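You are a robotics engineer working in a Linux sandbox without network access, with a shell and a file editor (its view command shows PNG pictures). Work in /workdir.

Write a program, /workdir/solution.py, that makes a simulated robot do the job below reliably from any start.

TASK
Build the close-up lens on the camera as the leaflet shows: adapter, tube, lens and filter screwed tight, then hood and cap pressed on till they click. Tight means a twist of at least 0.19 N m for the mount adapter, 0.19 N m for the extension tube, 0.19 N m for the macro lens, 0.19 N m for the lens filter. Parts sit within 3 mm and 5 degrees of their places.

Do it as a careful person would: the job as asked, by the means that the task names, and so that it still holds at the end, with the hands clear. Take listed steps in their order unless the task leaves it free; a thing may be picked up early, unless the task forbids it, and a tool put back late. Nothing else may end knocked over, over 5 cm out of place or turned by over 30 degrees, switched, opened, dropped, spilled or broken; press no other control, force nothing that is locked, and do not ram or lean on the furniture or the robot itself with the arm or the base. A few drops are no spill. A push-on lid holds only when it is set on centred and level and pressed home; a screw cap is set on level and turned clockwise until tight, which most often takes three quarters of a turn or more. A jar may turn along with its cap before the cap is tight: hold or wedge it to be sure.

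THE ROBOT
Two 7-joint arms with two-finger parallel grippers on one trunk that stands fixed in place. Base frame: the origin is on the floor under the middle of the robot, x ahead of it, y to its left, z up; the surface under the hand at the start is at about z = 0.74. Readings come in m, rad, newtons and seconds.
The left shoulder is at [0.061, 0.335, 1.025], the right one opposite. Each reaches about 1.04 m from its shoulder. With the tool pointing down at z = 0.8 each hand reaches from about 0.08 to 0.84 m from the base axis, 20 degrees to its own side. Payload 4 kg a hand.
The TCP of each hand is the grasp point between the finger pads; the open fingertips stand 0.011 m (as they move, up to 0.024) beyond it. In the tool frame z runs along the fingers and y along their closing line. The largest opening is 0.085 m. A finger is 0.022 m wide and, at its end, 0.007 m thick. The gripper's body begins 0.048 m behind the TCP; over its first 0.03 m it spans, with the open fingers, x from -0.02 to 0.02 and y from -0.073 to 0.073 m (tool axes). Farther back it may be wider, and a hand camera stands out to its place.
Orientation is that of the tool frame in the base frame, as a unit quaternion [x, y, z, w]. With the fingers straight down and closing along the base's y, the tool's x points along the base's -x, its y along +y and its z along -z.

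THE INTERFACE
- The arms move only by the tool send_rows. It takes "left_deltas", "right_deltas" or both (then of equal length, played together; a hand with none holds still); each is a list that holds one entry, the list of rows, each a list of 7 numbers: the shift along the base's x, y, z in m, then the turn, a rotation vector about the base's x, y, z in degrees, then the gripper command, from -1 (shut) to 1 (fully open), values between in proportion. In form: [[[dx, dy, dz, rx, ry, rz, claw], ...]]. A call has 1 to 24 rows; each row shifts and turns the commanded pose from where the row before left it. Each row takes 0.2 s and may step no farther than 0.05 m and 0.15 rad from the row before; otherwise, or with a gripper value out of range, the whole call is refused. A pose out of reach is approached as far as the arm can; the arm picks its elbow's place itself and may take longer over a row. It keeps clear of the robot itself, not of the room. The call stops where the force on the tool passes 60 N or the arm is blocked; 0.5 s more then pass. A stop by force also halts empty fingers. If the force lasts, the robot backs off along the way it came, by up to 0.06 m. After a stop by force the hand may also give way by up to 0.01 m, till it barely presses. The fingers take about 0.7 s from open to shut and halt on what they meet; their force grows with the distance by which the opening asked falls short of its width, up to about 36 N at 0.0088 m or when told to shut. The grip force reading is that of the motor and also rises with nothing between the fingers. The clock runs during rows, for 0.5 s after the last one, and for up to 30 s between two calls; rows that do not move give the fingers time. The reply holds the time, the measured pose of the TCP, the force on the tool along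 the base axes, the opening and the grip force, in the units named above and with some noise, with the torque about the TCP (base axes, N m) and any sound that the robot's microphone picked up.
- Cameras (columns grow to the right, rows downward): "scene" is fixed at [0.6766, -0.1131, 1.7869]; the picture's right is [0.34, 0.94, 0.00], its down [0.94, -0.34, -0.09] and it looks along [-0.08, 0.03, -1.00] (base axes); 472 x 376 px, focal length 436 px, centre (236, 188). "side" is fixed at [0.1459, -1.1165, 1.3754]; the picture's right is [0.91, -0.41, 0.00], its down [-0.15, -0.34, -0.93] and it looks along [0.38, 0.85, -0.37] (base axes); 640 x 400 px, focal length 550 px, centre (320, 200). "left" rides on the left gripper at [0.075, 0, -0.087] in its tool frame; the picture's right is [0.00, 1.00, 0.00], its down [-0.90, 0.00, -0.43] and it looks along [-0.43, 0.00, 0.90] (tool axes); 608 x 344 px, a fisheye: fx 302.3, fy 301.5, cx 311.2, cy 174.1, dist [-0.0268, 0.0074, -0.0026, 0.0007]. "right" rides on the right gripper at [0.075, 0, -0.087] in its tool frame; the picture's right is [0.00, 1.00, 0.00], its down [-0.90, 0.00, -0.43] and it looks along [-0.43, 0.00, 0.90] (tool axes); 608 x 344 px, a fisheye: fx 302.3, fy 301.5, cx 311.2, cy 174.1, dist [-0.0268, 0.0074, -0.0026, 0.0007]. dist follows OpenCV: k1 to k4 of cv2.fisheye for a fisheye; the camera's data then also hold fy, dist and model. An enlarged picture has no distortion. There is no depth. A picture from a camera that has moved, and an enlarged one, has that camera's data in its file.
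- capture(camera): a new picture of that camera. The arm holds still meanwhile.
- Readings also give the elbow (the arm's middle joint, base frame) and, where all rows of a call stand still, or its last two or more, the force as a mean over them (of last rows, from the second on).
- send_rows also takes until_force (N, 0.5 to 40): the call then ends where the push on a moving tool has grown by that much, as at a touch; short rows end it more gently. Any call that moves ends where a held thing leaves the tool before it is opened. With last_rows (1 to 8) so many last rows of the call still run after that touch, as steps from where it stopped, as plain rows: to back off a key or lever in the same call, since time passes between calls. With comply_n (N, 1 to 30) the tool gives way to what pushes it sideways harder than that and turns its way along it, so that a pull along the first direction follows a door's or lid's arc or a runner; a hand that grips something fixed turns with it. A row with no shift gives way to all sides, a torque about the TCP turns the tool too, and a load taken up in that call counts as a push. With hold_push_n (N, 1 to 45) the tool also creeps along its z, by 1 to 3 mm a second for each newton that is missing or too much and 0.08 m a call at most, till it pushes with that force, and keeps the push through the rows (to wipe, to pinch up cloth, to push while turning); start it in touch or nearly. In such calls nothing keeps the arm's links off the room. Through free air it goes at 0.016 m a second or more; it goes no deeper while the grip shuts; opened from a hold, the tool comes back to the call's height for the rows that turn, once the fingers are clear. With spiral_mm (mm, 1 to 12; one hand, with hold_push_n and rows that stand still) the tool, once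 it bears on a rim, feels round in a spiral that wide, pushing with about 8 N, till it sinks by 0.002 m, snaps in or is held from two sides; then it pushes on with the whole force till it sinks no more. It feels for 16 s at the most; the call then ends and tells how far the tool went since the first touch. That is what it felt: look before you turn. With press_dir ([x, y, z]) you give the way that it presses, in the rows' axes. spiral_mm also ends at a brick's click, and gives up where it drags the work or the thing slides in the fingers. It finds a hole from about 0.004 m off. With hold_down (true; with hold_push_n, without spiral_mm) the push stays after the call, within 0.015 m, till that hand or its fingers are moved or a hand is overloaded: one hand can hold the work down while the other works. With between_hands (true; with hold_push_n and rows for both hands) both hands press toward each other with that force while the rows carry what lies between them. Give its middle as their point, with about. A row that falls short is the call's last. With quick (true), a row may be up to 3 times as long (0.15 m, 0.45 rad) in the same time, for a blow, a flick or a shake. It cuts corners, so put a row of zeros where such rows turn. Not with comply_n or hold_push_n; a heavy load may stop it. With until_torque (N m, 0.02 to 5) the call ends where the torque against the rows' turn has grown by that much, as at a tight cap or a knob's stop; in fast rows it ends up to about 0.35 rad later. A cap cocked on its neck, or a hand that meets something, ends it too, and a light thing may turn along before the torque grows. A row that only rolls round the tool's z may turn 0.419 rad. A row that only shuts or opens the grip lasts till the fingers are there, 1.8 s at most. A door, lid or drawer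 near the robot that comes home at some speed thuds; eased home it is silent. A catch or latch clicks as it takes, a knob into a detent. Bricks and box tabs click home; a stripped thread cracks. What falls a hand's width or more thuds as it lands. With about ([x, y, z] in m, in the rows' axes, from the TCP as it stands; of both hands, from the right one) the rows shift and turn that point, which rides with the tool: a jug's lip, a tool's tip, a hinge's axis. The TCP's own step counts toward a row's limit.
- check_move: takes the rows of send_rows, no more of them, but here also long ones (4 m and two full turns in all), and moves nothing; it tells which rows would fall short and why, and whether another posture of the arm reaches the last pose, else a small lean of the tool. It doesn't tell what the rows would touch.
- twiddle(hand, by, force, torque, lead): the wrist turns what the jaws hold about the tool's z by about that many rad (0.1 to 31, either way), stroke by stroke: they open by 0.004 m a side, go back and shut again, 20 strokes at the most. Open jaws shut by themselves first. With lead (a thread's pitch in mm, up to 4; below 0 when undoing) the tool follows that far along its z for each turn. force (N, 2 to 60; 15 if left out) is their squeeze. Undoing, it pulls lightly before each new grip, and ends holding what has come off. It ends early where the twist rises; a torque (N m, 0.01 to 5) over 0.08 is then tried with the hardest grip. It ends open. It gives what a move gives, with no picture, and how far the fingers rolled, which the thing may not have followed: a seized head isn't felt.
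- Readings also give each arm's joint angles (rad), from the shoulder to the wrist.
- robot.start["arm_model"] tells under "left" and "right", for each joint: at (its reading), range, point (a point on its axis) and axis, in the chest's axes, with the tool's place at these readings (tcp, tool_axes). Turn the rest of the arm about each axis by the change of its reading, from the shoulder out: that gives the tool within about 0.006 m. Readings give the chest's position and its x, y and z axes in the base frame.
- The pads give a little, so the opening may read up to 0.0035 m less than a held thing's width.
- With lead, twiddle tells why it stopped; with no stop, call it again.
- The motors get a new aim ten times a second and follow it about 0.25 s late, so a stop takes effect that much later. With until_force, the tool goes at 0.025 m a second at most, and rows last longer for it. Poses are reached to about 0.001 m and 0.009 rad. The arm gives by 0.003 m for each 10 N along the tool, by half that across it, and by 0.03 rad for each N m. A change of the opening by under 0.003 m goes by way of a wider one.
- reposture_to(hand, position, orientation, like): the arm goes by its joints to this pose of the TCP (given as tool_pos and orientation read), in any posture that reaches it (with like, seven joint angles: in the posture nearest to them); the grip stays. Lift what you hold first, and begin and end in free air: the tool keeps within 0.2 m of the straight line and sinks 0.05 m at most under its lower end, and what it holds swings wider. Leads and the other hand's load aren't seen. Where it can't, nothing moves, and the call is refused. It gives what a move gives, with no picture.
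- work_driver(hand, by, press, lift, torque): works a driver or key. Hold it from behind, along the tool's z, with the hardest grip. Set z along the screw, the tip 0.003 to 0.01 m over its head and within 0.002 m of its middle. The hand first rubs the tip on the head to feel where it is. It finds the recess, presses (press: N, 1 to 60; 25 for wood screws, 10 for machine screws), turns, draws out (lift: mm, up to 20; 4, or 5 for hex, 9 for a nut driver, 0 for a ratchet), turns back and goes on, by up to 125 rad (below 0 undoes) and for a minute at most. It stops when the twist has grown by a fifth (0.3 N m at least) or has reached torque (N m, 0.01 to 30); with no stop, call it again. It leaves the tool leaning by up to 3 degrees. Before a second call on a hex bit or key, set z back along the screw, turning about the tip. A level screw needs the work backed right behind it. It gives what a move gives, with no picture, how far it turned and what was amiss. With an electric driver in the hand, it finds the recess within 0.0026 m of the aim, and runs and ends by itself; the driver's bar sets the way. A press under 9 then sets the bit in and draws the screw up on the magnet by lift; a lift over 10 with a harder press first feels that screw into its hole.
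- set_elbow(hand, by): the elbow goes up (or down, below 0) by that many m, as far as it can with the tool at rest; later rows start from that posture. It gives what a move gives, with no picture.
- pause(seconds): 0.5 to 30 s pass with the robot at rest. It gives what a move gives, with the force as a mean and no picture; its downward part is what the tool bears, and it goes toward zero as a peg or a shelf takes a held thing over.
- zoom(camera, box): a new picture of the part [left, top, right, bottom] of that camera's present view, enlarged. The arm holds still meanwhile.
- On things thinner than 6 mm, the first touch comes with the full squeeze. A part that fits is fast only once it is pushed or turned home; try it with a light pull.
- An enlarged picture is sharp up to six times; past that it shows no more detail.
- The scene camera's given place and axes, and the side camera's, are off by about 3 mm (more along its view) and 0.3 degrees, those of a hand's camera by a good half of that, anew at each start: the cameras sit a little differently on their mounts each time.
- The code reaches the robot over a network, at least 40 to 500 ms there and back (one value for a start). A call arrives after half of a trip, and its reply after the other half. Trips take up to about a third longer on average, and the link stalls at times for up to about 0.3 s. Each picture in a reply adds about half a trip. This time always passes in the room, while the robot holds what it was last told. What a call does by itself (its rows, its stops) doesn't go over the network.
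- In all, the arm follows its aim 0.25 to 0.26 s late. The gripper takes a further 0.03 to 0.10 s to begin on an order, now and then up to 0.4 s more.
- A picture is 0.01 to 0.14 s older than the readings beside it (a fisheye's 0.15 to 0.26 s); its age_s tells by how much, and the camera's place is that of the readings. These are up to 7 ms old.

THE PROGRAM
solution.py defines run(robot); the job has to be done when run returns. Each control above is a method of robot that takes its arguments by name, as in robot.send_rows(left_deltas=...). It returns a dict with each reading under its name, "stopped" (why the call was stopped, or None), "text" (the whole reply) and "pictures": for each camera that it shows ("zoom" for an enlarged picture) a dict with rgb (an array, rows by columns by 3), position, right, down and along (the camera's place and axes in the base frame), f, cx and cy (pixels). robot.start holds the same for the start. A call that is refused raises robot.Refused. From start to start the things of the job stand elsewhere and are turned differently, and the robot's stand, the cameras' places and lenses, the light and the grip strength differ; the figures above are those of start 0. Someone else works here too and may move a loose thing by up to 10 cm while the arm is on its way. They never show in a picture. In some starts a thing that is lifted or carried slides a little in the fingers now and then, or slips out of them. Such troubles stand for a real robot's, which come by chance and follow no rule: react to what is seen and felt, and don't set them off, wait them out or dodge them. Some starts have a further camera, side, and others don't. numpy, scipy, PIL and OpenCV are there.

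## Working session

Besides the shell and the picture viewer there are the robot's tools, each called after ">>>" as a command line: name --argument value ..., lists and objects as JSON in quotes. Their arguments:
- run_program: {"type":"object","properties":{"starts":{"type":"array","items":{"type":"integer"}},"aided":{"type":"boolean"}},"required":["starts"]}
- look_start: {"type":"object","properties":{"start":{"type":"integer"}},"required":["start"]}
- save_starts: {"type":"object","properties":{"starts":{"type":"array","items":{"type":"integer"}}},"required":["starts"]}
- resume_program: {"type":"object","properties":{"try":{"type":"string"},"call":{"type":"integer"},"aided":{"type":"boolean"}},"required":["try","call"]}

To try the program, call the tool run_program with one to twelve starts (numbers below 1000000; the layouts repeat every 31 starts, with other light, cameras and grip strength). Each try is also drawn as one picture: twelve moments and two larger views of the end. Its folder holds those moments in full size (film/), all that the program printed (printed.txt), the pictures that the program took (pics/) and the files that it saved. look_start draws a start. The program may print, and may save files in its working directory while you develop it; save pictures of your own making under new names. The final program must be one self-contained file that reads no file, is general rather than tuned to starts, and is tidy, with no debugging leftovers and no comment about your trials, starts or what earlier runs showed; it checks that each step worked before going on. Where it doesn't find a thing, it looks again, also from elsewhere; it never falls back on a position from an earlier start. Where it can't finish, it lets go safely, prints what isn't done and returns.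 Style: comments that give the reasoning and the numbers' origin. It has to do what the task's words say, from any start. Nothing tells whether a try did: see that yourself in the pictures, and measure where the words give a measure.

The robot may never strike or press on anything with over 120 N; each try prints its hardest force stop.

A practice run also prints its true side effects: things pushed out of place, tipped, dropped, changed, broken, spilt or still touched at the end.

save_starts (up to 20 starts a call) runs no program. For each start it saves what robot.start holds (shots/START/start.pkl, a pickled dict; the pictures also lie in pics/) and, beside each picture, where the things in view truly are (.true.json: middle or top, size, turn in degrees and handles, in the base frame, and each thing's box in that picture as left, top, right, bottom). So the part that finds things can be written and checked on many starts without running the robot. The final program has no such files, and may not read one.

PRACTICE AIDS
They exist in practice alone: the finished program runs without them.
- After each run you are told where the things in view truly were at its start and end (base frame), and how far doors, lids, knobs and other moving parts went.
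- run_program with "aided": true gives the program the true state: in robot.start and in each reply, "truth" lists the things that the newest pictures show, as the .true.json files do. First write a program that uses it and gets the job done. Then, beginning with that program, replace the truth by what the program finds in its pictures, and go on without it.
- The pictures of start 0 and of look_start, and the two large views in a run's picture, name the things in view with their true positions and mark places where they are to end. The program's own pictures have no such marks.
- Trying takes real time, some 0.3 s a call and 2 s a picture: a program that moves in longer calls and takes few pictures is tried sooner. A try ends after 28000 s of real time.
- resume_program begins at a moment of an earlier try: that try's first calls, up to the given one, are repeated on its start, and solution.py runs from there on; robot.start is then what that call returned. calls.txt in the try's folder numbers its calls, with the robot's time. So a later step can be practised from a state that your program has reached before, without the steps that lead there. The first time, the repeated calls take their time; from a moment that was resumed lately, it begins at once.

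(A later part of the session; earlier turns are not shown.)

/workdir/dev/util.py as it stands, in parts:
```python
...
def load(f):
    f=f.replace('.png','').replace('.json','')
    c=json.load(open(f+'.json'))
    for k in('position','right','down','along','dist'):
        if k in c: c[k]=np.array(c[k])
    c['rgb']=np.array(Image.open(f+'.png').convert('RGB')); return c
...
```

```bash
cd /workdir/runs && ls 015_start17 015_start17/film; cat 015_start17/printed.txt | cut -c1-200 | head -30; sed -n 620,720p 015_start17/log.txt | cut -c1-220; grep -n "" 015_start17/calls.txt | sed -n '360,400p'
```

```text
015_start17:
calls.txt
data.pkl
film
film.png
log.txt
pics
printed.txt
solution.py

015_start17/film:
00_0s.png
01_33s.png
02_89s.png
03_169s.png
04_317s.png
05_445s.png
06_793s.png
07_1130s.png
08_1294s.png
09_1397s.png
10_1538s.png
11_1672s.png
The mount adapter is on.
The extension tube is on.
The macro lens is on.
Setback: the left hand met something
The lens filter is on.
The lens hood is on.
Setback: the hood cap is not all the way down
Setback: the hood cap has not clicked in
Setback: the lens hood is not to be seen at its place
Setback: the lens hood is not to be seen at its place
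Setback: the lens hood is not to be seen at its place
Setback: the lens hood is not to be seen at its place
Setback: the lens hood is not to be seen at its place
Setback: the lens hood is not to be seen at its place
Setback: the lens hood is not to be seen at its place
Setback: the lens hood is not to be seen at its place
Setback: the lens hood is not to be seen at its place
Setback: the lens hood is not to be seen at its place
Setback: the lens hood is not to be seen at its place
Stopped: too many setbacks. Not done: hood cap
Setback: the right hand met something
Setback: the right hand met something
Setback: the right hand met something
1134.8       . r 8 {'until_force': 5} [646.3 -19.7 979.6] t13.9 F [-0.3  0.2 -0.2] Mz 0.00 w55.1 j [ 0.9 -0.7  1.4  2. ] d [-0.1 -0.2  0.3] 
1136.5       . r 4 {'until_force': 5} [645.6 -20.8 965.3] t14.1 F [0.3 0.  0.3] Mz 0.00 w55.1 j [ 0.9 -0.7  1.4  1.9] d [-0.8 -1.3  0. ] 
1139.8       . r 15 {'until_force': 3} [646.4 -19.3 957.5] t14.5 F [ 0.  -0.4  0.4] Mz 0.00 w55.1 j [ 0.9 -0.6  1.4  1.9] d [0.  0.2 4.2] stopped in row 12 (right hand): the force on the tool changed by as much as
1141.2       . r 1  [646.5 -19.3 957.4] t14.5 F [ 0.   0.5 -0.7] Mz 0.03 w74.3 j [ 0.9 -0.6  1.4  1.9] d [ 0.1  0.  -0.1] 
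1143.0       . r 4 {'until_force': 5} [646.3 -19.4 972.7] t14.5 F [0.9 0.  0.4] Mz 0.00 w74.3 j [ 0.9 -0.6  1.4  1.9] d [-0.2 -0.2  0.2] 
1143.0  > locate  cap
1143.0   > inspect  cap (645.4 -20.2 934.8 tilt 0.4 az 178)
1143.0    > go_to  [174: St(right c1.0 p[ 632  -27 1058] tilt7 roll119 o85)]
1147.4       . r 13  [ 632.4  -28.2 1058.6] t7.0 F [-0.2  0.2 -0.7] Mz 0.00 w84.7 j [ 0.8 -0.5  1.6  0.9] d [ 0.4 -0.9  0.2] 
1147.4    = go_to -> St(right c1.0 p[ 632  -27 1058] tilt7 roll119 o85)  
1147.4    > go_to  [174: St(right c2.0 p[ 632  -27 1058] tilt7 roll299 o85)]
1154.0       . r 24  [ 632.4  -27.5 1058.9] t7.2 F [-0.5 -0.4 -0.8] Mz 0.01 w84.7 j [ 0.8 -0.   1.6 -1.9] d [ 0.4 -0.2  0.5] 
1155.4       . r 3  [ 633.6  -28.3 1059.3] t7.0 F [ 0.3 -0.1  0.9] Mz -0.03 w84.7 j [ 0.8 -0.   1.6 -2.1] d [ 1.5 -1.   0.8] 
1155.4    = go_to -> St(right c2.0 p[ 632  -27 1058] tilt7 roll299 o85)  
1155.4    = search  [cap] [pic104, pic105] [ 0.598 -0.067] [0.692 0.027] 0.00035 -> {}  
1155.4    = settle cap [(645.4 -20.2 934.8 tilt 0.4 az 178)] [pic104, pic105] 0.00035 -> ((645.7 -20.1 934.7 tilt 0.4 az -161) 0.8738) TRUE [646 -20 935] tilt 0 
1155.4    = fit cap (645.7 -20.1 934.7 tilt 0.4 az -161) [pic104, pic105] 0.0015 3 -> ((645.7 -20.1 934.7 tilt 0.4 az -160) 0.844) TRUE [646 -20 935] tilt 0 
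1155.4   = inspect -> (645.7 -20.1 934.7 tilt 0.4 az -160) TRUE [646 -20 935] tilt 0 3s
1155.4  = locate -> (645.7 -20.1 934.7 tilt 0.4 az -160) TRUE [646 -20 935] tilt 0 3s
1155.4  > fasten  cap (645.7 -20.1 934.7 tilt 0.4 az -160)
1155.4   > straddle  cap (645.7 -20.1 934.7 tilt 0.4 az -160)
1155.4    > go_to  [36: St(right c2.1 p[646 -20 954] tilt0 roll158 o70)] 0.04
1163.5       . r 22  [645.4 -21.6 995.4] t0.0 F [0.  0.4 0.4] Mz -0.02 w70.2 j [ 1.  -0.4  1.7  0.3] d [-0.3 -1.5  1. ] 
1163.5    = go_to -> St(right c2.1 p[646 -20 954] tilt0 roll158 o70)  
1163.5    > approach  St(right c2.1 p[646 -20 954] tilt0 roll158 o70) cap (645.7 -20.1 934.7 tilt 0.4 az -160)
1163.5     = fit cap (645.7 -20.1 934.7 tilt 0.4 az -160) [pic106] [0.002, 0.002, 0.0003] 1 -> ((645.7 -20.1 934.9 tilt 0.4 az -142) 0.9048) TRUE [646 -20 935] tilt 0 
1166.8       . r 7 {'until_force': 5} [645.9 -21.4 955.6] t0.0 F [-0.4 -0.3  0.2] Mz -0.02 w70.2 j [ 1.  -0.4  1.6  0.3] d [ 0.2 -1.3  1. ] 
1166.8     = fit cap (645.7 -20.1 934.9 tilt 0.4 az -142) [pic107] [0.002, 0.002, 0.0003] 1 -> ((645.6 -20.3 934.7 tilt 0.4 az -135) 0.9007) TRUE [646 -20 935] tilt 0 
1168.8       . r 3 {'until_force': 5} [646.5 -20.3 954.7] t0.0 F [1.  0.1 0.4] Mz 0.02 w70.2 j [ 1.  -0.4  1.6  0.3] d [ 0.9 -0.   0.3] 
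1168.8    = approach -> (645.6 -20.3 934.7 tilt 0.4 az -135) TRUE [646 -20 935] tilt 0 
1168.8   = straddle -> right TRUE [646 -20 935] tilt 0 
1168.8   > press  right cap (645.7 -20.1 934.7 tilt 0.4 az -160)
1170.7      . r 1  [646.2 -20.  955.1] t0.1 F [-0.8 -0.3  2.1] Mz 0.01 w55.5 j [ 1.  -0.4  1.6  0.3] d [0.3 0.3 0.6] 
1172.7      . r 6 {'hold_push_n': 12} [645.4 -19.9 953.6] t0.5 F [-0.4  1.1 10.8] Mz 0.00 w55.5 j [ 1.  -0.4  1.6  0.3] d [-0.5  0.3 -1. ]  heard=snap
1174.3     . r 1  [645.1 -20.1 953.5] t0.5 F [ 1.1 -0.5  0.3] Mz 0.01 w70.5 j [ 1.  -0.4  1.6  0.3] d [-0.3 -0.2 -0.1]  heard=pop
1176.1     . r 4 {'until_force': 5} [644.9 -21.1 960.4] t0.1 F [-0.7  0.2  0.4] Mz -0.03 w70.5 j [ 1.  -0.4  1.6  0.3] d [-0.4 -1.1 -8.2] 
1176.1   > locate  cap
1176.1    > inspect  cap (645.7 -20.1 934.7 tilt 0.4 az -160)
1176.1     > go_to  [180: St(right c1.0 p[ 632  -27 1058] tilt7 roll125 o85)]
1179.0        . r 7  [ 632.2  -27.  1058.6] t7.1 F [0.1 0.5 0.3] Mz -0.01 w85.3 j [ 0.8 -0.5  1.6  0.8] d [-0.   0.2  0.3] 
1179.0     = go_to -> St(right c1.0 p[ 632  -27 1058] tilt7 roll125 o85)  
1179.0     > go_to  [180: St(right c2.1 p[ 632  -27 1058] tilt7 roll305 o85)]
1185.7        . r 24  [ 633.3  -25.8 1057.6] t7.1 F [-0.4  0.3 -0.5] Mz -0.04 w85.3 j [ 0.8  0.   1.6 -2. ] d [ 1.1  1.4 -0.7] 
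1187.2        . r 3  [ 633.4  -26.1 1058.8] t7.5 F [ 0.4 -0.2  0.5] Mz 0.01 w85.3 j [ 0.8  0.   1.6 -2.2] d [0.9 0.8 0.7] 
1187.2     = go_to -> St(right c2.1 p[ 632  -27 1058] tilt7 roll305 o85)  
1187.2     = search  [cap] [pic108, pic109] [ 0.599 -0.067] [0.693 0.027] 0.00035 -> {}  
1187.2     = settle cap [(645.7 -20.1 934.7 tilt 0.4 az -160)] [pic108, pic109] 0.00035 -> ((644.8 -20.7 933.7 tilt 0.2 az -145) 0.8709) TRUE [645 -20 933] tilt 0 
1187.2     = fit cap (644.8 -20.7 933.7 tilt 0.2 az -145) [pic108, pic109] 0.0015 3 -> ((644.9 -20.7 933.7 tilt 0.1 az -126) 0.8508) TRUE [645 -20 933] tilt 0 
1187.2    = inspect -> (644.9 -20.7 933.7 tilt 0.1 az -126) TRUE [645 -20 933] tilt 0 2s
1187.2   = locate -> (644.9 -20.7 933.7 tilt 0.1 az -126) TRUE [645 -20 933] tilt 0 2s
1187.2  ! fasten Setback('the hood cap is not all the way down')
1187.2  > recover 
1187.2  > locate  cap
1187.2   > inspect  cap (644.9 -20.7 933.7 tilt 0.1 az -126)
1187.2    > go_to  [180: St(right c1.7 p[ 631  -28 1057] tilt7 roll290 o85)]
1191.9       . r 5  [ 632.3  -27.4 1057.6] t6.8 F [-0.5  0.8  0. ] Mz 0.01 w85.3 j [ 0.8 -0.   1.6 -1.9] d [0.9 0.4 0.3] 
1191.9    = go_to -> St(right c1.7 p[ 631  -28 1057] tilt7 roll290 o85)  
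1191.9    > go_to  [180: St(right c0.9 p[ 631  -28 1057] tilt7 roll110 o85)]
1198.6       . r 24  [ 632.3  -26.4 1057.5] t7.2 F [ 0.3 -0.7  0.7] Mz -0.01 w85.3 j [ 0.8 -0.5  1.6  1. ] d [0.8 1.4 0.2] 
1200.0       . r 3  [ 632.8  -27.  1057.3] t6.8 F [ 0.   0.9 -0.3] Mz 0.00 w85.3 j [ 0.8 -0.5  1.6  1.1] d [ 1.1  0.5 -0. ] 
1200.0    = go_to -> St(right c0.9 p[ 631  -28 1057] tilt7 roll110 o85)  
1200.0    = search  [cap] [pic110, pic111] [ 0.598 -0.068] [0.692 0.026] 0.00035 -> {}  
1200.0    = settle cap [(644.9 -20.7 933.7 tilt 0.1 az -126)] [pic110, pic111] 0.00035 -> ((644.6 -20.6 933.6 tilt 0.3 az -99) 0.8688) TRUE [645 -20 933] tilt 0 
1200.0    = fit cap (644.6 -20.6 933.6 tilt 0.3 az -99) [pic110, pic111] 0.0015 3 -> ((644.7 -20.6 933.6 tilt 0.4 az -121) 0.8383) TRUE [645 -20 933] tilt 0 
1200.0   = inspect -> (644.7 -20.6 933.6 tilt 0.4 az -121) TRUE [645 -20 933] tilt 0 3s
1200.0  = locate -> (644.7 -20.6 933.6 tilt 0.4 az -121) TRUE [645 -20 933] tilt 0 3s
1200.0  > fasten  cap (644.7 -20.6 933.6 tilt 0.4 az -121)
1200.0   > straddle  cap (644.7 -20.6 933.6 tilt 0.4 az -121)
1200.0    > go_to  [36: St(right c2.1 p[645 -21 953] tilt0 roll158 o70)] 0.04
1205.7       . r 10  [645.8 -21.  993.6] t0.3 F [ 0.7 -0.2 -0.6] Mz 0.01 w70.1 j [ 1.  -0.4  1.7  0.3] d [ 1.1 -0.4  0.3] 
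1205.7    = go_to -> St(right c2.1 p[645 -21 953] tilt0 roll158 o70)  
1205.7    > approach  St(right c2.1 p[645 -21 953] tilt0 roll158 o70) cap (644.7 -20.6 933.6 tilt 0.4 az -121)
1205.7     = fit cap (644.7 -20.6 933.6 tilt 0.4 az -121) [pic112] [0.002, 0.002, 0.0003] 1 -> ((644.8 -20.7 933.7 tilt 0.5 az -137) 0.9103) TRUE [645 -20 933] tilt 0 
1209.1       . r 7 {'until_force': 5} [645.2 -20.8 954.6] t0.3 F [-1.   0.2  0.3] Mz 0.00 w70.1 j [ 1.  -0.4  1.6  0.3] d [ 0.4 -0.1  1.3] 
1209.1     = fit cap (644.8 -20.7 933.7 tilt 0.5 az -137) [pic113] [0.002, 0.002, 0.0003] 1 -> ((645.2 -20.9 933.7 tilt 0.6 az -88) 0.9053) TRUE [645 -20 933] tilt 0 
1211.1       . r 3 {'until_force': 5} [645.3 -20.8 954.6] t0.3 F [ 0.4 -0.1  0.6] Mz 0.01 w70.1 j [ 1.  -0.4  1.6  0.3] d [0.1 0.1 1.3] 
1211.1    = approach -> (645.2 -20.9 933.7 tilt 0.6 az -88) TRUE [645 -20 933] tilt 0 
1211.1   = straddle -> right TRUE [645 -20 933] tilt 0 
1211.1   > press  right cap (644.7 -20.6 933.6 tilt 0.4 az -121)
1212.8      . r 1  [645.2 -20.7 955. ] t0.3 F [-0.9  0.   2.2] Mz -0.01 w55.5 j [ 1.  -0.4  1.6  0.3] d [-0.   0.2  1.3] 
1214.8      . r 6 {'hold_push_n': 12} [645.2 -20.6 954.9] t0.4 F [-1.1 -1.5 11.5] Mz 0.03 w55.5 j [ 1.  -0.4  1.6  0.3] d [-0.   0.2  0.9] 
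1216.8      . r 6 {'hold_push_n': 18} [645.4 -20.4 954.8] t0.6 F [-2.6 -1.5 17.8] Mz -0.01 w55.5 j [ 1.  -0.4  1.6  0.3] d [ 0.2  0.2 -0.1] 
1218.9      . r 6 {'hold_push_n': 24} [645.6 -20.3 954.8] t0.9 F [-4.  -3.6 24.4] Mz 0.03 w55.5 j [ 1.  -0.4  1.6  0.3] d [0.2 0.1 0. ] 
1218.9   ! press Setback('the hood cap has not clicked in')
1220.5     . r 1  [646.2 -19.7 953.8] t0.9 F [ 0.1 -1.1  0.6] Mz 0.01 w70.6 j [ 1.  -0.4  1.6  0.3] d [ 0.6  0.6 -1. ] 
1220.5  ! fasten Setback('the hood cap has not clicked in')
1220.5  > recover 
1220.5  > locate  cap
1220.5   > inspect  cap (644.7 -20.6 933.6 tilt 0.4 az -121)
1220.5    > go_to  [174: St(right c1.0 p[ 631  -28 1057] tilt7 roll130 o85)]
1223.3       . r 7  [ 632.3  -28.6 1040.5] t6.6 F [ 0.2  0.2 -0.6] Mz -0.01 w85.5 j [ 0.8 -0.5  1.6  0.7] d [  1.   -0.9 -16.7] 
1223.3    = go_to -> St(right c1.0 p[ 631  -28 1057] tilt7 roll130 o85)  
1223.3    > go_to  [174: St(right c2.3 p[ 631  -28 1057] tilt7 roll300 o85)]
1229.9       . r 24  [ 630.9  -28.3 1057.5] t7.3 F [-0.3  1.  -0.2] Mz 0.03 w85.5 j [ 0.8  0.   1.6 -2.1] d [-0.4 -0.6  0.3] 
1229.9    = go_to -> St(right c2.3 p[ 631  -28 1057] tilt7 roll300 o85)  
1229.9    = search  [cap] [pic114, pic115] [ 0.598 -0.068] [0.692 0.026] 0.00035 -> {}  
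1229.9    = settle cap [(644.7 -20.6 933.6 tilt 0.4 az -121)] [pic114, pic115] 0.00035 -> ((645.8 -20.4 933.6 tilt 0.3 az -141) 0.8759) TRUE [646 -20 933] tilt 0 
1229.9    = fit cap (645.8 -20.4 933.6 tilt 0.3 az -141) [pic114, pic115] 0.0015 3 -> ((645.8 -20.4 933.6 tilt 0.3 az -142) 0.8465) TRUE [646 -20 933] tilt 0 
1229.9   = inspect -> (645.8 -20.4 933.6 tilt 0.3 az -142) TRUE [646 -20 933] tilt 0 2s
1229.9  = locate -> (645.8 -20.4 933.6 tilt 0.3 az -142) TRUE [646 -20 933] tilt 0 2s
1229.9  > pick_up  cap (645.8 -20.4 933.6 tilt 0.3 az -142)
360:360 1114.8 s zoom
361:361 1118.8 s send_rows
362:362 1119.1 s zoom
363:363 1121.2 s send_rows
364:364 1123.3 s send_rows
365:365 1125.1 s send_rows
366:366 1125.4 s zoom
367:367 1126.6 s check_move
368:368 1130.2 s send_rows
369:369 1130.6 s zoom
370:370 1131.1 s zoom
371:371 1134.8 s send_rows
372:372 1136.5 s send_rows
373:373 1139.8 s send_rows
374:374 1141.2 s send_rows
375:375 1143.0 s send_rows
376:376 1143.7 s check_move
377:377 1147.4 s send_rows
378:378 1147.7 s zoom
379:379 1148.4 s check_move
380:380 1154.0 s send_rows
381:381 1155.4 s send_rows
382:382 1155.8 s zoom
383:383 1158.2 s check_move
384:384 1163.5 s send_rows
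385:385 1163.8 s zoom
386:386 1166.8 s send_rows
387:387 1167.1 s zoom
388:388 1168.8 s send_rows
389:389 1170.7 s send_rows
390:390 1172.7 s send_rows
391:391 1174.3 s send_rows
392:392 1176.1 s send_rows
393:393 1176.8 s check_move
394:394 1179.0 s send_rows
395:395 1179.3 s zoom
396:396 1180.1 s check_move
397:397 1185.7 s send_rows
398:398 1187.2 s send_rows
399:399 1187.5 s zoom
400:400 1190.0 s check_move
```

```bash
cd /workdir/runs && for s in 0 9 13 3 62 22 26; do echo "=== $s"; awk '/> set_down/{c++} {l[NR]=$0; if(/> set_down/) last=NR} END{for(i=last;i<last+7;i++) print l[i]}' 015_start$s/log.txt | cut -c1-230; done; python3 - <<'E'
import pickle
D=pickle.load(open('/workdir/runs/015_start17/data.pkl','rb'))['D']
t=D[-1]['truth']
print(type(t), t if not isinstance(t,list) else t[:3])
E
```

```text
=== 0
1119.3    > set_down  St(right c0.8 p[648 -69 956] tilt6 roll206 o74) (646.8 -69.2 934.6 tilt 0.0 az 0)
1124.9       . r 11 {'until_force': 5} [648.5 -70.  977.7] t6.2 F [-0.3  0.6 -0.4] Mz 0.04 w55.4 j [ 0.8  0.1  1.4 -0.4] d [-0.1 -0.1 -0.5] 
1126.6       . r 4 {'until_force': 5} [648.2 -70.  964.2] t6.7 F [-1.   0.6 -0.4] Mz 0.01 w55.4 j [ 0.8  0.1  1.3 -0.4] d [-0.4 -0.1 -0. ] 
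1129.7       . r 14 {'until_force': 3} [648.6 -69.6 956.2] t6.7 F [0.  0.2 0.4] Mz 0.02 w55.4 j [ 0.8  0.1  1.3 -0.4] d [0.  0.3 4. ] stopped in row 12 (right hand): the force on the tool changed by as much as
1130.9       . r 1  [648.9 -70.4 955.9] t6.2 F [ 0.3 -0.7 -0.3] Mz -0.01 w73.8 j [ 0.8  0.1  1.3 -0.4] d [ 0.3 -0.8 -0.3] 
1132.6       . r 4 {'until_force': 5} [649.  -69.9 971.6] t6.2 F [ 0.  -0.6  0.5] Mz -0.03 w73.8 j [ 0.8  0.1  1.4 -0.4] d [ 0.3 -0.2  0.5] 
1132.6  > locate  cap
=== 9
1017.5    > set_down  St(right c2.6 p[ 593 -121  956] tilt22 roll213 o74) (596.7 -118.9 934.6 tilt 0.0 az 0)
1022.4       . r 11 {'until_force': 5} [ 593.3 -119.4  979. ] t21.7 F [-0.7 -0.9 -0.2] Mz 0.02 w56.2 j [ 0.4  0.1  0.8 -0.5] d [0.6 0.6 0.1] 
1024.0       . r 4 {'until_force': 5} [ 593.1 -119.2  965.4] t21.3 F [ 0.4 -0.3 -0.3] Mz 0.01 w56.2 j [ 0.5  0.1  0.7 -0.5] d [0.4 0.8 0.5] 
1027.0       . r 15 {'until_force': 3} [ 593.1 -119.6  957.6] t21.2 F [-0.1 -0.4  0.5] Mz -0.01 w56.2 j [ 0.5  0.1  0.7 -0.5] d [0.4 0.4 4.7] stopped in row 12 (right hand): the force on the tool changed by as much as
1028.2       . r 1  [ 592.6 -118.9  957.6] t21.2 F [0.  0.1 0. ] Mz -0.01 w74.8 j [ 0.5  0.1  0.7 -0.5] d [-0.5  0.7  0. ] 
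1029.8       . r 4 {'until_force': 5} [ 593.6 -118.7  973. ] t21.3 F [0.4 0.3 0.1] Mz 0.01 w74.8 j [ 0.5  0.1  0.8 -0.5] d [0.6 1.1 0.4] 
1029.8  > locate  cap
=== 13
1011.1    > set_down  St(right c2.2 p[594 -20 956] tilt13 roll216 o74) (594.8 -19.7 934.6 tilt 0.0 az 0)
1016.1       . r 11 {'until_force': 5} [593.9 -19.2 978. ] t13.6 F [ 0.1  1.4 -0.1] Mz 0.00 w55.5 j [ 0.6  0.1  1.1 -0.6] d [-0.1  0.6 -0.1] 
1017.6       . r 4 {'until_force': 5} [594.3 -19.7 963.5] t13.2 F [ 0.5  0.5 -0.1] Mz 0.00 w55.5 j [ 0.6  0.   1.1 -0.6] d [ 0.3  0.1 -0.6] 
1020.5       . r 14 {'until_force': 3} [593.9 -20.3 956. ] t13.4 F [-0.2 -0.4  0.9] Mz 0.01 w55.5 j [ 0.7  0.   1.  -0.6] d [-0.1 -0.5  3.9] stopped in row 11 (right hand): the force on the tool changed by as much as
1021.9       . r 1  [593.9 -20.3 955.9] t13.4 F [-1.3 -0.3  0.2] Mz 0.02 w74.6 j [ 0.7  0.   1.  -0.6] d [ 0.   0.  -0.1] 
1023.5       . r 4 {'until_force': 5} [593.7 -20.2 971.2] t13.4 F [ 0.3 -0.6  1. ] Mz -0.01 w74.6 j [ 0.6  0.   1.1 -0.6] d [-0.2  0.4  0.2] 
1023.5  > locate  cap
=== 3
1119.4    > set_down  St(right c0.9 p[ 697 -118  957] tilt7 roll168 o74) (696.3 -119.4 934.6 tilt 0.0 az 0)
1125.4       . r 11 {'until_force': 5} [ 697.7 -119.5  977.3] t7.2 F [ 0.4 -0.4 -1.1] Mz 0.01 w56.0 j [ 0.9 -0.1  1.4  0.2] d [ 0.2 -0.7 -1.6] 
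1127.2       . r 4 {'until_force': 5} [ 698.6 -119.8  963. ] t7.2 F [-0.4 -0.9 -0.5] Mz 0.00 w56.0 j [ 0.9 -0.1  1.4  0.2] d [ 1.1 -1.  -1.9] 
1130.2       . r 14 {'until_force': 3} [ 698.1 -119.1  957.1] t7.2 F [-0.4  1.3  0.3] Mz 0.01 w56.0 j [ 0.9 -0.1  1.3  0.2] d [ 0.6 -0.3  4.2] stopped in row 11 (right hand): the force on the tool changed by as much as
1131.4       . r 1  [ 698.  -119.1  956.9] t7.2 F [-0.2  0.   0.7] Mz 0.03 w74.5 j [ 0.9 -0.1  1.3  0.2] d [-0.1  0.  -0.2] 
1133.3       . r 4 {'until_force': 5} [ 698.4 -118.   972.1] t7.2 F [ 0.   0.7 -0.5] Mz -0.02 w74.5 j [ 0.9 -0.1  1.4  0.2] d [0.4 1.  0.1] 
1133.3  > locate  cap
=== 62
1158.4    > set_down  St(right c0.3 p[647 -70 957] tilt7 roll206 o74) (644.8 -69.2 934.6 tilt 0.0 az 0)
1163.2       . r 11 {'until_force': 5} [647.5 -70.1 978.6] t6.2 F [ 0.3 -0.6 -0.6] Mz 0.06 w54.9 j [ 0.8  0.   1.4 -0.4] d [ 0.2 -0.6 -0. ] 
1164.7       . r 4 {'until_force': 5} [647.6 -69.9 964. ] t6.7 F [ 0.3  0.5 -0.6] Mz -0.02 w54.9 j [ 0.8  0.   1.3 -0.4] d [ 0.3 -0.4 -0.6] 
1167.5       . r 14 {'until_force': 3} [647.8 -69.3 957.1] t6.7 F [ 0.4 -0.2  0.6] Mz 0.01 w54.9 j [ 0.8  0.   1.3 -0.4] d [0.5 0.2 4.5] stopped in row 11 (right hand): the force on the tool changed by as much as
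1168.7       . r 1  [647.8 -69.3 957.1] t6.7 F [1.  0.8 0.2] Mz 0.00 w74.9 j [ 0.8  0.   1.3 -0.4] d [0. 0. 0.] 
1170.2       . r 4 {'until_force': 5} [647.4 -69.4 972.4] t6.7 F [-0.2  0.2 -0.3] Mz 0.00 w74.9 j [ 0.8  0.   1.3 -0.4] d [-0.4 -0.1  0.3] 
1170.2  > locate  cap
=== 22
1008.6    > set_down  St(right c0.0 p[ 600 -117  956] tilt1 roll201 o74) (594.9 -118.7 934.6 tilt 0.0 az 0)
1015.2       . r 8 {'until_force': 5} [ 601.6 -120.   978.2] t1.1 F [-0.1  0.2 -1.2] Mz -0.01 w55.1 j [ 0.7  0.1  1.4 -0.3] d [-0.  -0.3  0.9] 
1016.8       . r 4 {'until_force': 5} [ 600.9 -120.2  963.9] t0.7 F [-0.7  0.   0.5] Mz 0.00 w55.1 j [ 0.7  0.1  1.4 -0.3] d [-0.7 -0.5  0.6] 
1019.9       . r 15 {'until_force': 3} [ 600.9 -119.3  956. ] t0.6 F [ 1.3 -0.1  0.1] Mz 0.01 w55.1 j [ 0.7  0.1  1.3 -0.3] d [-0.7  0.4  4.7] stopped in row 12 (right hand): the force on the tool changed by as much as
1021.0       . r 1  [ 599.3 -119.1  955.9] t0.6 F [ 0.9 -1.1  0.4] Mz 0.00 w74.1 j [ 0.7  0.1  1.3 -0.3] d [-1.6  0.2 -0.1] 
1022.7       . r 4 {'until_force': 5} [ 601.2 -119.   970.7] t0.6 F [ 0.  -1.1  0.9] Mz -0.01 w74.1 j [ 0.7  0.1  1.4 -0.3] d [ 0.7  0.3 -0.3] 
1022.7  > locate  cap
=== 26
1601.8    > set_down  St(left c0.0 p[453 160 769] tilt0 roll53 o74) (453.9 160.0 747.0 tilt 0.0 az 0)
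1604.5       . l 7 {'until_force': 5} [453.  160.2 794.7] t0.0 F [-0.4 -0.8 -0.2] Mz -0.02 w54.9 j [ 0.6 -0.1  0.6  2.1] d [-0.4  0.1  4. ] stopped in row 6 (left hand): the force on the tool changed by as much as w
1604.5    ! set_down Bump('the left hand met something')
1604.5   ! deliver Bump('the left hand met something')
1604.5   > recover 
1606.8      . l 5 {'until_force': 10} [454.1 160.6 824.9] t0.1 F [-1.1 -0.2 -0.1] Mz 0.01 w54.9 j [ 0.6 -0.2  0.7  2.1] d [1.1 0.4 0.2] 
1610.3     . l 13  [ 348.7  448.1 1079.5] t0.2 F [-0.4 -0.3 -0.5] Mz -0.04 w54.9 j [0.  0.2 1.4 2. ] d [-1.3 -1.9 -0.5] 
<class 'list'> [{'name': 'mount adapter', 'centre': [0.646, -0.02, 0.801], 'size': [0.056, 0.056, 0.019], 'yaw': -95.0, 'tilt': 0, 'foot_top_z': [0.791, 0.81]}, {'name': 'extension tube', 'centre': [0.646, -0.02, 0.822], 'size': [0.05, 0.05, 0.033], 'yaw': -162.0, 'tilt': 0, 'foot_top_z': [0.805, 0.838]}, {'name': 'macro lens', 'centre': [0.646, -0.02, 0.865], 'size': [0.054, 0.054, 0.063], 'yaw': -157.0, 'tilt': 0, 'foot_top_z': [0.833, 0.896]}]
```

```bash
cd /workdir/runs && cat 015_start1/printed.txt | cut -c1-200 | head -30; grep -v go_to 015_start1/log.txt | grep -v " \. [lr] " | grep -E "FLIPPED|RESTORED|!|hand_over|deliveries|pickups|locate ->" | cut -c1-240
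```

```text
harness filter the lens filter is not squarely between the fingers
harness cap the hood cap is not squarely between the fingers
 149.9  = locate -> (750.3 -220.1 761.0 tilt 0.8 az -34) TRUE [ 751 -221  760] tilt 0 57s
 149.9   = pickups  [left, right] adapter (750.3 -220.1 761.0 tilt 0.8 az -34)  [0.409 0.   ] [] -> [65: St(right c2.0 p[ 752 -221  779] tilt6 roll223 o74)] TRUE [ 751 -221  760] tilt 0 
 172.3  > hand_over  right
 204.4   = deliveries  left adapter (0.0 0.0 17.2 tilt 180.0 az -180) [0.409 0.   ]  -> (5 table (409.3 0.0 749.5 tilt 0.0 az 0) [30: St(left c0.0 p[409   0 767] tilt0 roll223 o74)]) TRUE [454  -1 967] tilt 90 
 223.6  FLIPPED adapter
 235.8  = locate -> (410.6 1.2 748.3 tilt 179.1 az 36) TRUE [410   1 750] tilt 180 4s
 235.8   = pickups  [left, right] adapter (410.6 1.2 748.3 tilt 179.1 az 36)  [ 0.454 -0.16 ] [] -> [48: St(left c8.9 p[410   1 764] tilt1 roll85 o74)] TRUE [410   1 750] tilt 180 6s
 260.8   = deliveries  left adapter (0.2 0.4 16.1 tilt 1.2 az 8) [0.409 0.   ]  -> (7.121 other hand None []) TRUE [410   2 814] tilt 180 
 260.8   > hand_over  left
 295.1   = deliveries  right adapter (0.4 -0.7 19.5 tilt 179.6 az -166) [0.409 0.   ]  -> (5.022 table (409.3 0.0 749.5 tilt 0.0 az 0) [30: St(right c0.0 p[410   1 769] tilt0 roll54 o74)]) TRUE [450   0 973] tilt 90 
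 333.7  = locate -> (411.0 0.7 749.1 tilt 0.2 az -34) TRUE [412   0 749] tilt 0 4s
 333.7  RESTORED adapter (411.0 0.7 749.1 tilt 0.2 az -34)
 347.8  = locate -> (635.6 -255.3 767.7 tilt 0.1 az 93) TRUE [ 636 -256  767] tilt 0 8s
 347.8   = pickups  [left, right] tube (635.6 -255.3 767.7 tilt 0.1 az 93)  [ 0.454 -0.16 ] [] -> [24: St(right c0.5 p[ 636 -255  779] tilt0 roll98 o68)] TRUE [ 636 -256  767] tilt 0 
 372.5  > hand_over  right
 402.1   = deliveries  left tube (0.0 0.0 12.3 tilt 180.0 az -180) [ 0.454 -0.16 ]  -> (5 table (454.3 -160.0 756.5 tilt 0.0 az 0) [30: St(left c0.0 p[ 454 -160  769] tilt0 roll231 o68)]) TRUE [450  -1 969] tilt 90 
 421.3  FLIPPED tube
 439.5  = locate -> (454.1 -160.2 756.2 tilt 179.9 az -35) TRUE [ 455 -161  756] tilt 180 7s
 439.5   = pickups  [left, right] tube (454.1 -160.2 756.2 tilt 179.9 az -35)  [0.454 0.16 ] [] -> [48: St(left c7.6 p[ 454 -160  768] tilt0 roll191 o68)] TRUE [ 455 -161  756] tilt 180 10s
 481.4   = deliveries  left tube (0.3 -0.5 12.8 tilt 0.2 az -146) [ 0.454 -0.16 ]  -> (7.019 other hand None []) TRUE [ 456 -159  821] tilt 180 
 481.4   > hand_over  left
 513.5   = deliveries  right tube (1.9 -0.7 14.6 tilt 179.0 az -120) [ 0.454 -0.16 ]  -> (5.052 table (454.3 -160.0 756.5 tilt 0.0 az 0) [30: St(right c0.1 p[ 453 -161  771] tilt1 roll201 o68)]) TRUE [451   3 972] tilt 90 
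 549.9  = locate -> (452.9 -161.4 756.7 tilt 0.1 az 111) TRUE [ 453 -162  756] tilt 0 8s
 549.9  RESTORED tube (452.9 -161.4 756.7 tilt 0.1 az 111)
 569.6  = locate -> (759.2 -74.3 782.5 tilt 0.1 az 177) TRUE [760 -75 782] tilt 0 13s
 569.6   = pickups  [left, right] lens (759.2 -74.3 782.5 tilt 0.1 az 177)  [0.454 0.16 ] [] -> [44: St(right c2.0 p[758 -75 795] tilt14 roll155 o72)] TRUE [760 -75 782] tilt 0 
 599.9  > hand_over  right
 630.5   = deliveries  left lens (0.0 0.0 26.6 tilt 180.0 az -180) [0.454 0.16 ]  -> (5 table (454.3 160.0 771.5 tilt 0.0 az 0) [30: St(left c0.0 p[454 160 798] tilt0 roll203 o72)]) TRUE [452  -1 968] tilt 90 
 650.7  FLIPPED lens
 662.2  = locate -> (453.8 159.8 771.7 tilt 179.7 az -111) TRUE [454 160 771] tilt 180 9s
 662.2   = pickups  [left, right] lens (453.8 159.8 771.7 tilt 179.7 az -111)  [ 0.454 -0.08 ] [] -> [160: St(left c7.6 p[454 160 785] tilt0 roll93 o72)] TRUE [454 160 771] tilt 180 10s
 696.6   = deliveries  left lens (0.1 0.1 12.8 tilt 0.2 az 74) [0.454 0.16 ]  -> (7.024 other hand None []) TRUE [457 159 837] tilt 180 
 696.6   > hand_over  left
 733.7   = deliveries  right lens (1.9 -1.1 27.5 tilt 179.7 az 87) [0.454 0.16 ]  -> (5.016 table (454.3 160.0 771.5 tilt 0.0 az 0) [30: St(right c0.0 p[456 161 799] tilt0 roll61 o72)]) TRUE [451   1 972] tilt 90 
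 782.0  = locate -> (456.5 160.7 771.3 tilt 0.2 az 133) TRUE [456 161 771] tilt 0 8s
 782.0  RESTORED lens (456.5 160.7 771.3 tilt 0.2 az 133)
 806.2  = locate -> (549.3 -44.4 757.1 tilt 0.4 az 107) TRUE [550 -45 757] tilt 0 3s
 806.2   = pickups  [left, right] filter (549.3 -44.4 757.1 tilt 0.4 az 107)  [ 0.454 -0.08 ] [] -> [24: St(right c1.7 p[549 -44 776] tilt0 roll71 o70)] TRUE [550 -45 757] tilt 0 
 826.2  > hand_over  right
 862.5  ! hand_over Setback('the lens filter is not squarely between the fingers')
 862.5    = deliveries  right filter (-3.7 -0.5 16.6 tilt 3.8 az -6) [ 0.454 -0.08 ]  -> (7.382 other hand None []) TRUE [451  -1 968] tilt 90 
 862.5    > hand_over  right
 893.5    = deliveries  left filter (-2.1 -3.0 27.0 tilt 176.9 az -58) [ 0.454 -0.08 ]  -> (5.162 table (454.3 -80.0 746.5 tilt 0.0 az 0) [41: St(left c0.2 p[450 -78 773] tilt3 roll94 o70)]) TRUE [451   3 970] tilt 87 
 938.9  = locate -> (633.4 109.3 765.8 tilt 0.3 az 105) TRUE [633 109 766] tilt 0 10s
 938.9   = pickups  [left, right] hood (633.4 109.3 765.8 tilt 0.3 az 105)  [0.454 0.08 ] [] -> [64: St(right c1.6 p[632 108 780] tilt7 roll177 o72)] TRUE [633 109 766] tilt 0 3s
 973.8  > hand_over  right
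1004.5   = deliveries  left hood (0.0 0.0 11.6 tilt 180.0 az -180) [0.454 0.08 ]  -> (5 table (454.3 80.0 755.5 tilt 0.0 az 0) [17: St(left c0.0 p[454  80 767] tilt0 roll82 o72)]) TRUE [451   0 971] tilt 90 
1027.8  FLIPPED hood
1039.1  = locate -> (456.1 80.7 755.4 tilt 179.9 az -120) TRUE [456  81 755] tilt 180 8s
1039.1   = pickups  [left, right] hood (456.1 80.7 755.4 tilt 179.9 az -120)  [0.409 0.24 ] [] -> [48: St(left c7.7 p[456  81 767] tilt0 roll92 o72)] TRUE [456  81 755] tilt 180 9s
1075.3   = deliveries  left hood (0.3 -0.1 12.5 tilt 0.2 az -5) [0.454 0.08 ]  -> (7.025 other hand None []) TRUE [456  81 820] tilt 180 
1075.3   > hand_over  left
1109.1   = deliveries  right hood (0.8 -0.8 11.7 tilt 179.4 az -104) [0.454 0.08 ]  -> (5.029 table (454.3 80.0 755.5 tilt 0.0 az 0) [15: St(right c0.0 p[455  79 767] tilt1 roll175 o72)]) TRUE [450   1 971] tilt 90 
1148.6  = locate -> (454.9 78.8 754.7 tilt 0.1 az 69) TRUE [455  79 755] tilt 0 7s
1148.6  RESTORED hood (454.9 78.8 754.7 tilt 0.1 az 69)
1173.5  = locate -> (562.6 -423.7 756.7 tilt 27.2 az -90) TRUE [ 563 -424  757] tilt 27 3s
1173.5   = pickups  [left, right] cap (562.6 -423.7 756.7 tilt 27.2 az -90)  [0.409 0.24 ] [] -> [19: St(right c3.4 p[ 563 -430  773] tilt20 roll63 o74)] TRUE [ 563 -424  757] tilt 27 
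1193.8  > hand_over  right
1232.2  ! hand_over Setback('the hood cap is not squarely between the fingers')
1232.2    = deliveries  right cap (-1.4 -0.8 14.5 tilt 7.9 az -5) [0.409 0.24 ]  -> (7.792 other hand None []) TRUE [450  -4 971] tilt 90 
1232.2    > hand_over  right
1264.2    = deliveries  left cap (-1.6 -1.1 20.2 tilt 179.4 az -79) [0.409 0.24 ]  -> (5.319 table (409.3 240.0 747.0 tilt 0.0 az 0) [13: St(left c0.3 p[409 238 767] tilt1 roll146 o74)]) TRUE [451   3 968] tilt 90 
```

```bash
cd /workdir/runs && cat 015_start2/printed.txt | cut -c1-250 | head -30; grep -v go_to 015_start2/log.txt | grep -v " \. [lr] " | grep -E "FLIPPED|RESTORED|!|hand_over|deliveries|pickups|locate ->" | cut -c1-240
```

```text
harness filter stopped in row 20 (left hand): the arm was blocked (upper arm on something outside); the commanded pose is now the measured one
Setback: there is nowhere to put the lens filter
Setback: stopped in row 3 (left hand): the arm was blocked (upper arm on something outside); the commanded pose is now the measured one
Setback: there is nowhere to put the lens filter
harness lens the left hand met something
Setback: the lens filter is not squarely between the fingers
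Setback: the right hand met something
Setback: stopped in row 4 (left hand): the arm was blocked (upper arm on something outside); the commanded pose is now the measured one
harness tube no way found for the arm
Setback: the right hand met something
Stopped: the mount adapter is nowhere to be seen. Not done: mount adapter, extension tube, macro lens, lens filter, lens hood, hood cap
 138.2  = locate -> (713.6 -102.5 757.4 tilt 0.3 az 53) TRUE [ 715 -102  758] tilt 0 57s
 138.2   = pickups  [left, right] cap (713.6 -102.5 757.4 tilt 0.3 az 53)  [ 0.404 -0.08 ] [] -> [40: St(right c3.1 p[ 712 -104  777] tilt7 roll146 o74)] TRUE [ 715 -102  758] tilt 0 2s
 160.3  > hand_over  right
 188.9   = deliveries  left cap (0.0 0.0 19.7 tilt 180.0 az -180) [ 0.404 -0.08 ]  -> (5 table (403.8 -80.0 747.0 tilt 0.0 az 0) [30: St(left c0.0 p[404 -80 767] tilt0 roll230 o74)]) TRUE [452   0 972] tilt 90 
 208.1  FLIPPED cap
 225.2  = locate -> (400.9 -80.4 746.4 tilt 179.8 az 152) TRUE [402 -80 747] tilt 180 3s
 225.2   = pickups  [left, right] cap (400.9 -80.4 746.4 tilt 179.8 az 152)  [ 0.404 -0.24 ] [] -> [32: St(right c9.7 p[401 -80 764] tilt0 roll66 o74)] TRUE [402 -80 747] tilt 180 4s
 252.4   = deliveries  right cap (0.1 -1.1 19.2 tilt 0.3 az 74) [ 0.404 -0.08 ]  -> (7.026 other hand None []) TRUE [402 -80 812] tilt 180 
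 252.4   > hand_over  right
 283.7   = deliveries  left cap (-0.2 -1.2 21.2 tilt 179.5 az 136) [ 0.404 -0.08 ]  -> (5.023 table (403.8 -80.0 747.0 tilt 0.0 az 0) [30: St(left c0.0 p[403 -79 768] tilt0 roll71 o74)]) TRUE [451  -2 970] tilt 90 
 326.6  = locate -> (403.0 -79.0 746.4 tilt 0.2 az -44) TRUE [404 -78 747] tilt 0 3s
 326.6  RESTORED cap (403.0 -79.0 746.4 tilt 0.2 az -44)
 346.9  = locate -> (731.4 84.1 762.8 tilt 22.7 az -0) TRUE [732  84 763] tilt 23 9s
 346.9   = pickups  [left, right] hood (731.4 84.1 762.8 tilt 22.7 az -0)  [ 0.404 -0.24 ] [] -> [30: St(left c2.6 p[733  85 775] tilt9 roll188 o72)] TRUE [732  84 763] tilt 23 3s
 374.1   = deliveries  left hood (-3.0 -0.1 13.7 tilt 150.0 az -1) [ 0.404 -0.24 ]  -> (6.5 table (403.8 -240.0 755.5 tilt 0.0 az 0) [18: St(left c1.5 p[ 407 -238  769] tilt30 roll66 o72)]) TRUE [733  87 827] tilt 22 
 408.6  = locate -> (402.2 -241.3 755.0 tilt 1.3 az 34) TRUE [ 404 -241  755] tilt 0 8s
 408.6   = pickups  [left, right] hood (402.2 -241.3 755.0 tilt 1.3 az 34)  [0.404 0.24 ] [] -> [24: St(left c0.6 p[ 402 -241  766] tilt1 roll88 o72)] TRUE [ 404 -241  755] tilt 0 
 438.1  > hand_over  left
 466.9   = deliveries  right hood (0.0 0.0 11.6 tilt 180.0 az -180) [ 0.404 -0.24 ]  -> (5.302 table (403.8 -240.0 755.5 tilt 0.0 az 0) [30: St(right c0.3 p[ 404 -240  767] tilt0 roll195 o72)]) TRUE [451   1 969] tilt 90 
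 485.4  FLIPPED hood
 495.7  = locate -> (401.0 -240.9 755.6 tilt 179.8 az -180) TRUE [ 402 -240  755] tilt 180 8s
 495.7   = pickups  [left, right] hood (401.0 -240.9 755.6 tilt 179.8 az -180)  [0.404 0.24 ] [] -> [24: St(left c7.7 p[ 401 -241  768] tilt0 roll239 o72)] TRUE [ 402 -240  755] tilt 180 9s
 531.7   = deliveries  left hood (-0.2 -0.1 12.2 tilt 0.3 az -37) [ 0.404 -0.24 ]  -> (7.027 other hand None []) TRUE [ 402 -240  820] tilt 180 
 531.7   > hand_over  left
 565.1   = deliveries  right hood (-0.7 -0.9 12.4 tilt 179.7 az -143) [ 0.404 -0.24 ]  -> (5.247 table (403.8 -240.0 755.5 tilt 0.0 az 0) [30: St(right c0.2 p[ 405 -240  768] tilt0 roll135 o72)]) TRUE [450   0 970] tilt 90 
 597.3  = locate -> (402.3 -242.6 754.8 tilt 0.1 az 32) TRUE [ 403 -242  755] tilt 0 8s
 597.3  RESTORED hood (402.3 -242.6 754.8 tilt 0.1 az 32)
 618.8  = locate -> (726.8 280.8 756.0 tilt 24.1 az -1) TRUE [728 280 755] tilt 23 3s
 618.8   = pickups  [left, right] filter (726.8 280.8 756.0 tilt 24.1 az -1)  [0.404 0.24 ] [] -> [20: St(left c3.5 p[727 281 775] tilt2 roll183 o70)] TRUE [728 280 755] tilt 23 
 639.9  > hand_over  left
 646.2  ! hand_over Setback('stopped in row 20 (left hand): the arm was blocked (upper arm on something outside); the commanded pose is now the measured one')
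 646.2    = deliveries  left filter (3.8 0.9 17.9 tilt 25.0 az -179) [0.404 0.24 ]  -> None TRUE [478  25 962] tilt 78 
 646.2   ! deliver Setback('there is nowhere to put the lens filter')
 646.2    = deliveries  left filter (3.8 1.0 17.9 tilt 25.0 az -179) [0.404 0.24 ]  -> (9.5 other hand None []) TRUE [478  25 962] tilt 78 
 646.2    > hand_over  left
 651.8    ! hand_over Setback('stopped in row 3 (left hand): the arm was blocked (upper arm on something outside); the commanded pose is now the measured one')
 651.8   ! deliver Setback('stopped in row 3 (left hand): the arm was blocked (upper arm on something outside); the commanded pose is now the measured one')
 651.8    = deliveries  left filter (3.5 0.8 18.4 tilt 26.0 az -180) [0.404 0.24 ]  -> None TRUE [474  21 978] tilt 82 
 651.8   ! deliver Setback('there is nowhere to put the lens filter')
 668.7  = locate -> (557.7 -59.1 782.3 tilt 0.7 az -96) TRUE [559 -59 782] tilt 0 8s
 668.7   = pickups  [left, right] lens (557.7 -59.1 782.3 tilt 0.7 az -96)  [0.404 0.24 ] [] -> [48: St(left c0.6 p[558 -59 795] tilt1 roll119 o72)] TRUE [559 -59 782] tilt 0 
 689.7   ! approach Bump('the left hand met something')
 689.7  ! pick_up Bump('the left hand met something')
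 692.0    = deliveries  left filter (8.4 0.9 10.4 tilt 5.1 az 176) [0.404 0.24 ]  -> (7.508 other hand None []) TRUE [558 -61 850] tilt 1 
 692.0    > hand_over  left
 730.8    ! hand_over Setback('the lens filter is not squarely between the fingers')
 730.8   ! deliver Setback('the lens filter is not squarely between the fingers')
 730.8    = deliveries  left filter (5.7 0.7 24.4 tilt 2.6 az 66) [0.404 0.24 ]  -> (7.26 other hand None []) TRUE [450 -10 965] tilt 92 
 730.8    > hand_over  left
 760.5    ! hand_over Bump('the right hand met something')
 760.5   ! deliver Bump('the right hand met something')
 760.5    = deliveries  left filter (3.7 0.7 18.7 tilt 21.1 az 179) [0.404 0.24 ]  -> (9.106 other hand None []) TRUE [449   5 966] tilt 67 
 760.5    > hand_over  left
 765.9    ! hand_over Setback('stopped in row 4 (left hand): the arm was blocked (upper arm on something outside); the commanded pose is now the measured one')
 765.9   ! deliver Setback('stopped in row 4 (left hand): the arm was blocked (upper arm on something outside); the commanded pose is now the measured one')
 781.4  = locate -> (713.6 -4.3 766.5 tilt 0.3 az -23) TRUE [715  -4 767] tilt 0 8s
 781.4   = pickups  [left, right] tube (713.6 -4.3 766.5 tilt 0.3 az -23)  [0.404 0.24 ] [1: St(left c0.6 p[558 -59 795] tilt1 roll119 o72)] -> [95: St(right c1.9 p[711  -6 781] tilt7 roll176 o68)] TRUE [715  -4 767] tilt 0 2s
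 808.8   = deliveries  left filter (-2.3 0.6 24.0 tilt 37.9 az -179) [0.404 0.24 ]  -> (15.92 table (403.8 240.0 746.5 tilt 180.0 az -180) [10: St(left c2.9 p[411 251 767] tilt38 roll24 o70)]) TRUE [ 350  450 1060] tilt 30 
1227.4   ! inspect Setback('no way found for the arm')
1227.4  ! locate Setback('no way found for the arm')
1227.4    = deliveries  right tube (1.1 -1.2 16.5 tilt 173.0 az 1) [0.404 0.12 ]  -> (5.348 table (403.8 120.0 756.5 tilt 0.0 az 0) [30: St(right c0.3 p[407 121 773] tilt7 roll55 o68)]) TRUE [ 510 -400 1035] tilt 7 
1248.7    ! set_down Bump('the right hand met something')
1248.7   ! deliver Bump('the right hand met something')
1251.0    = deliveries  right tube (2.4 -0.7 16.7 tilt 173.0 az 1) [ 0.359 -0.16 ]  -> (5.348 table (358.8 -160.0 756.5 tilt 0.0 az 0) [20: St(right c0.3 p[ 363 -162  773] tilt7 roll50 o68)]) TRUE [403 122 800] tilt 1 
1724.3  ! locate Hopeless('the mount adapter is nowhere to be seen')
```

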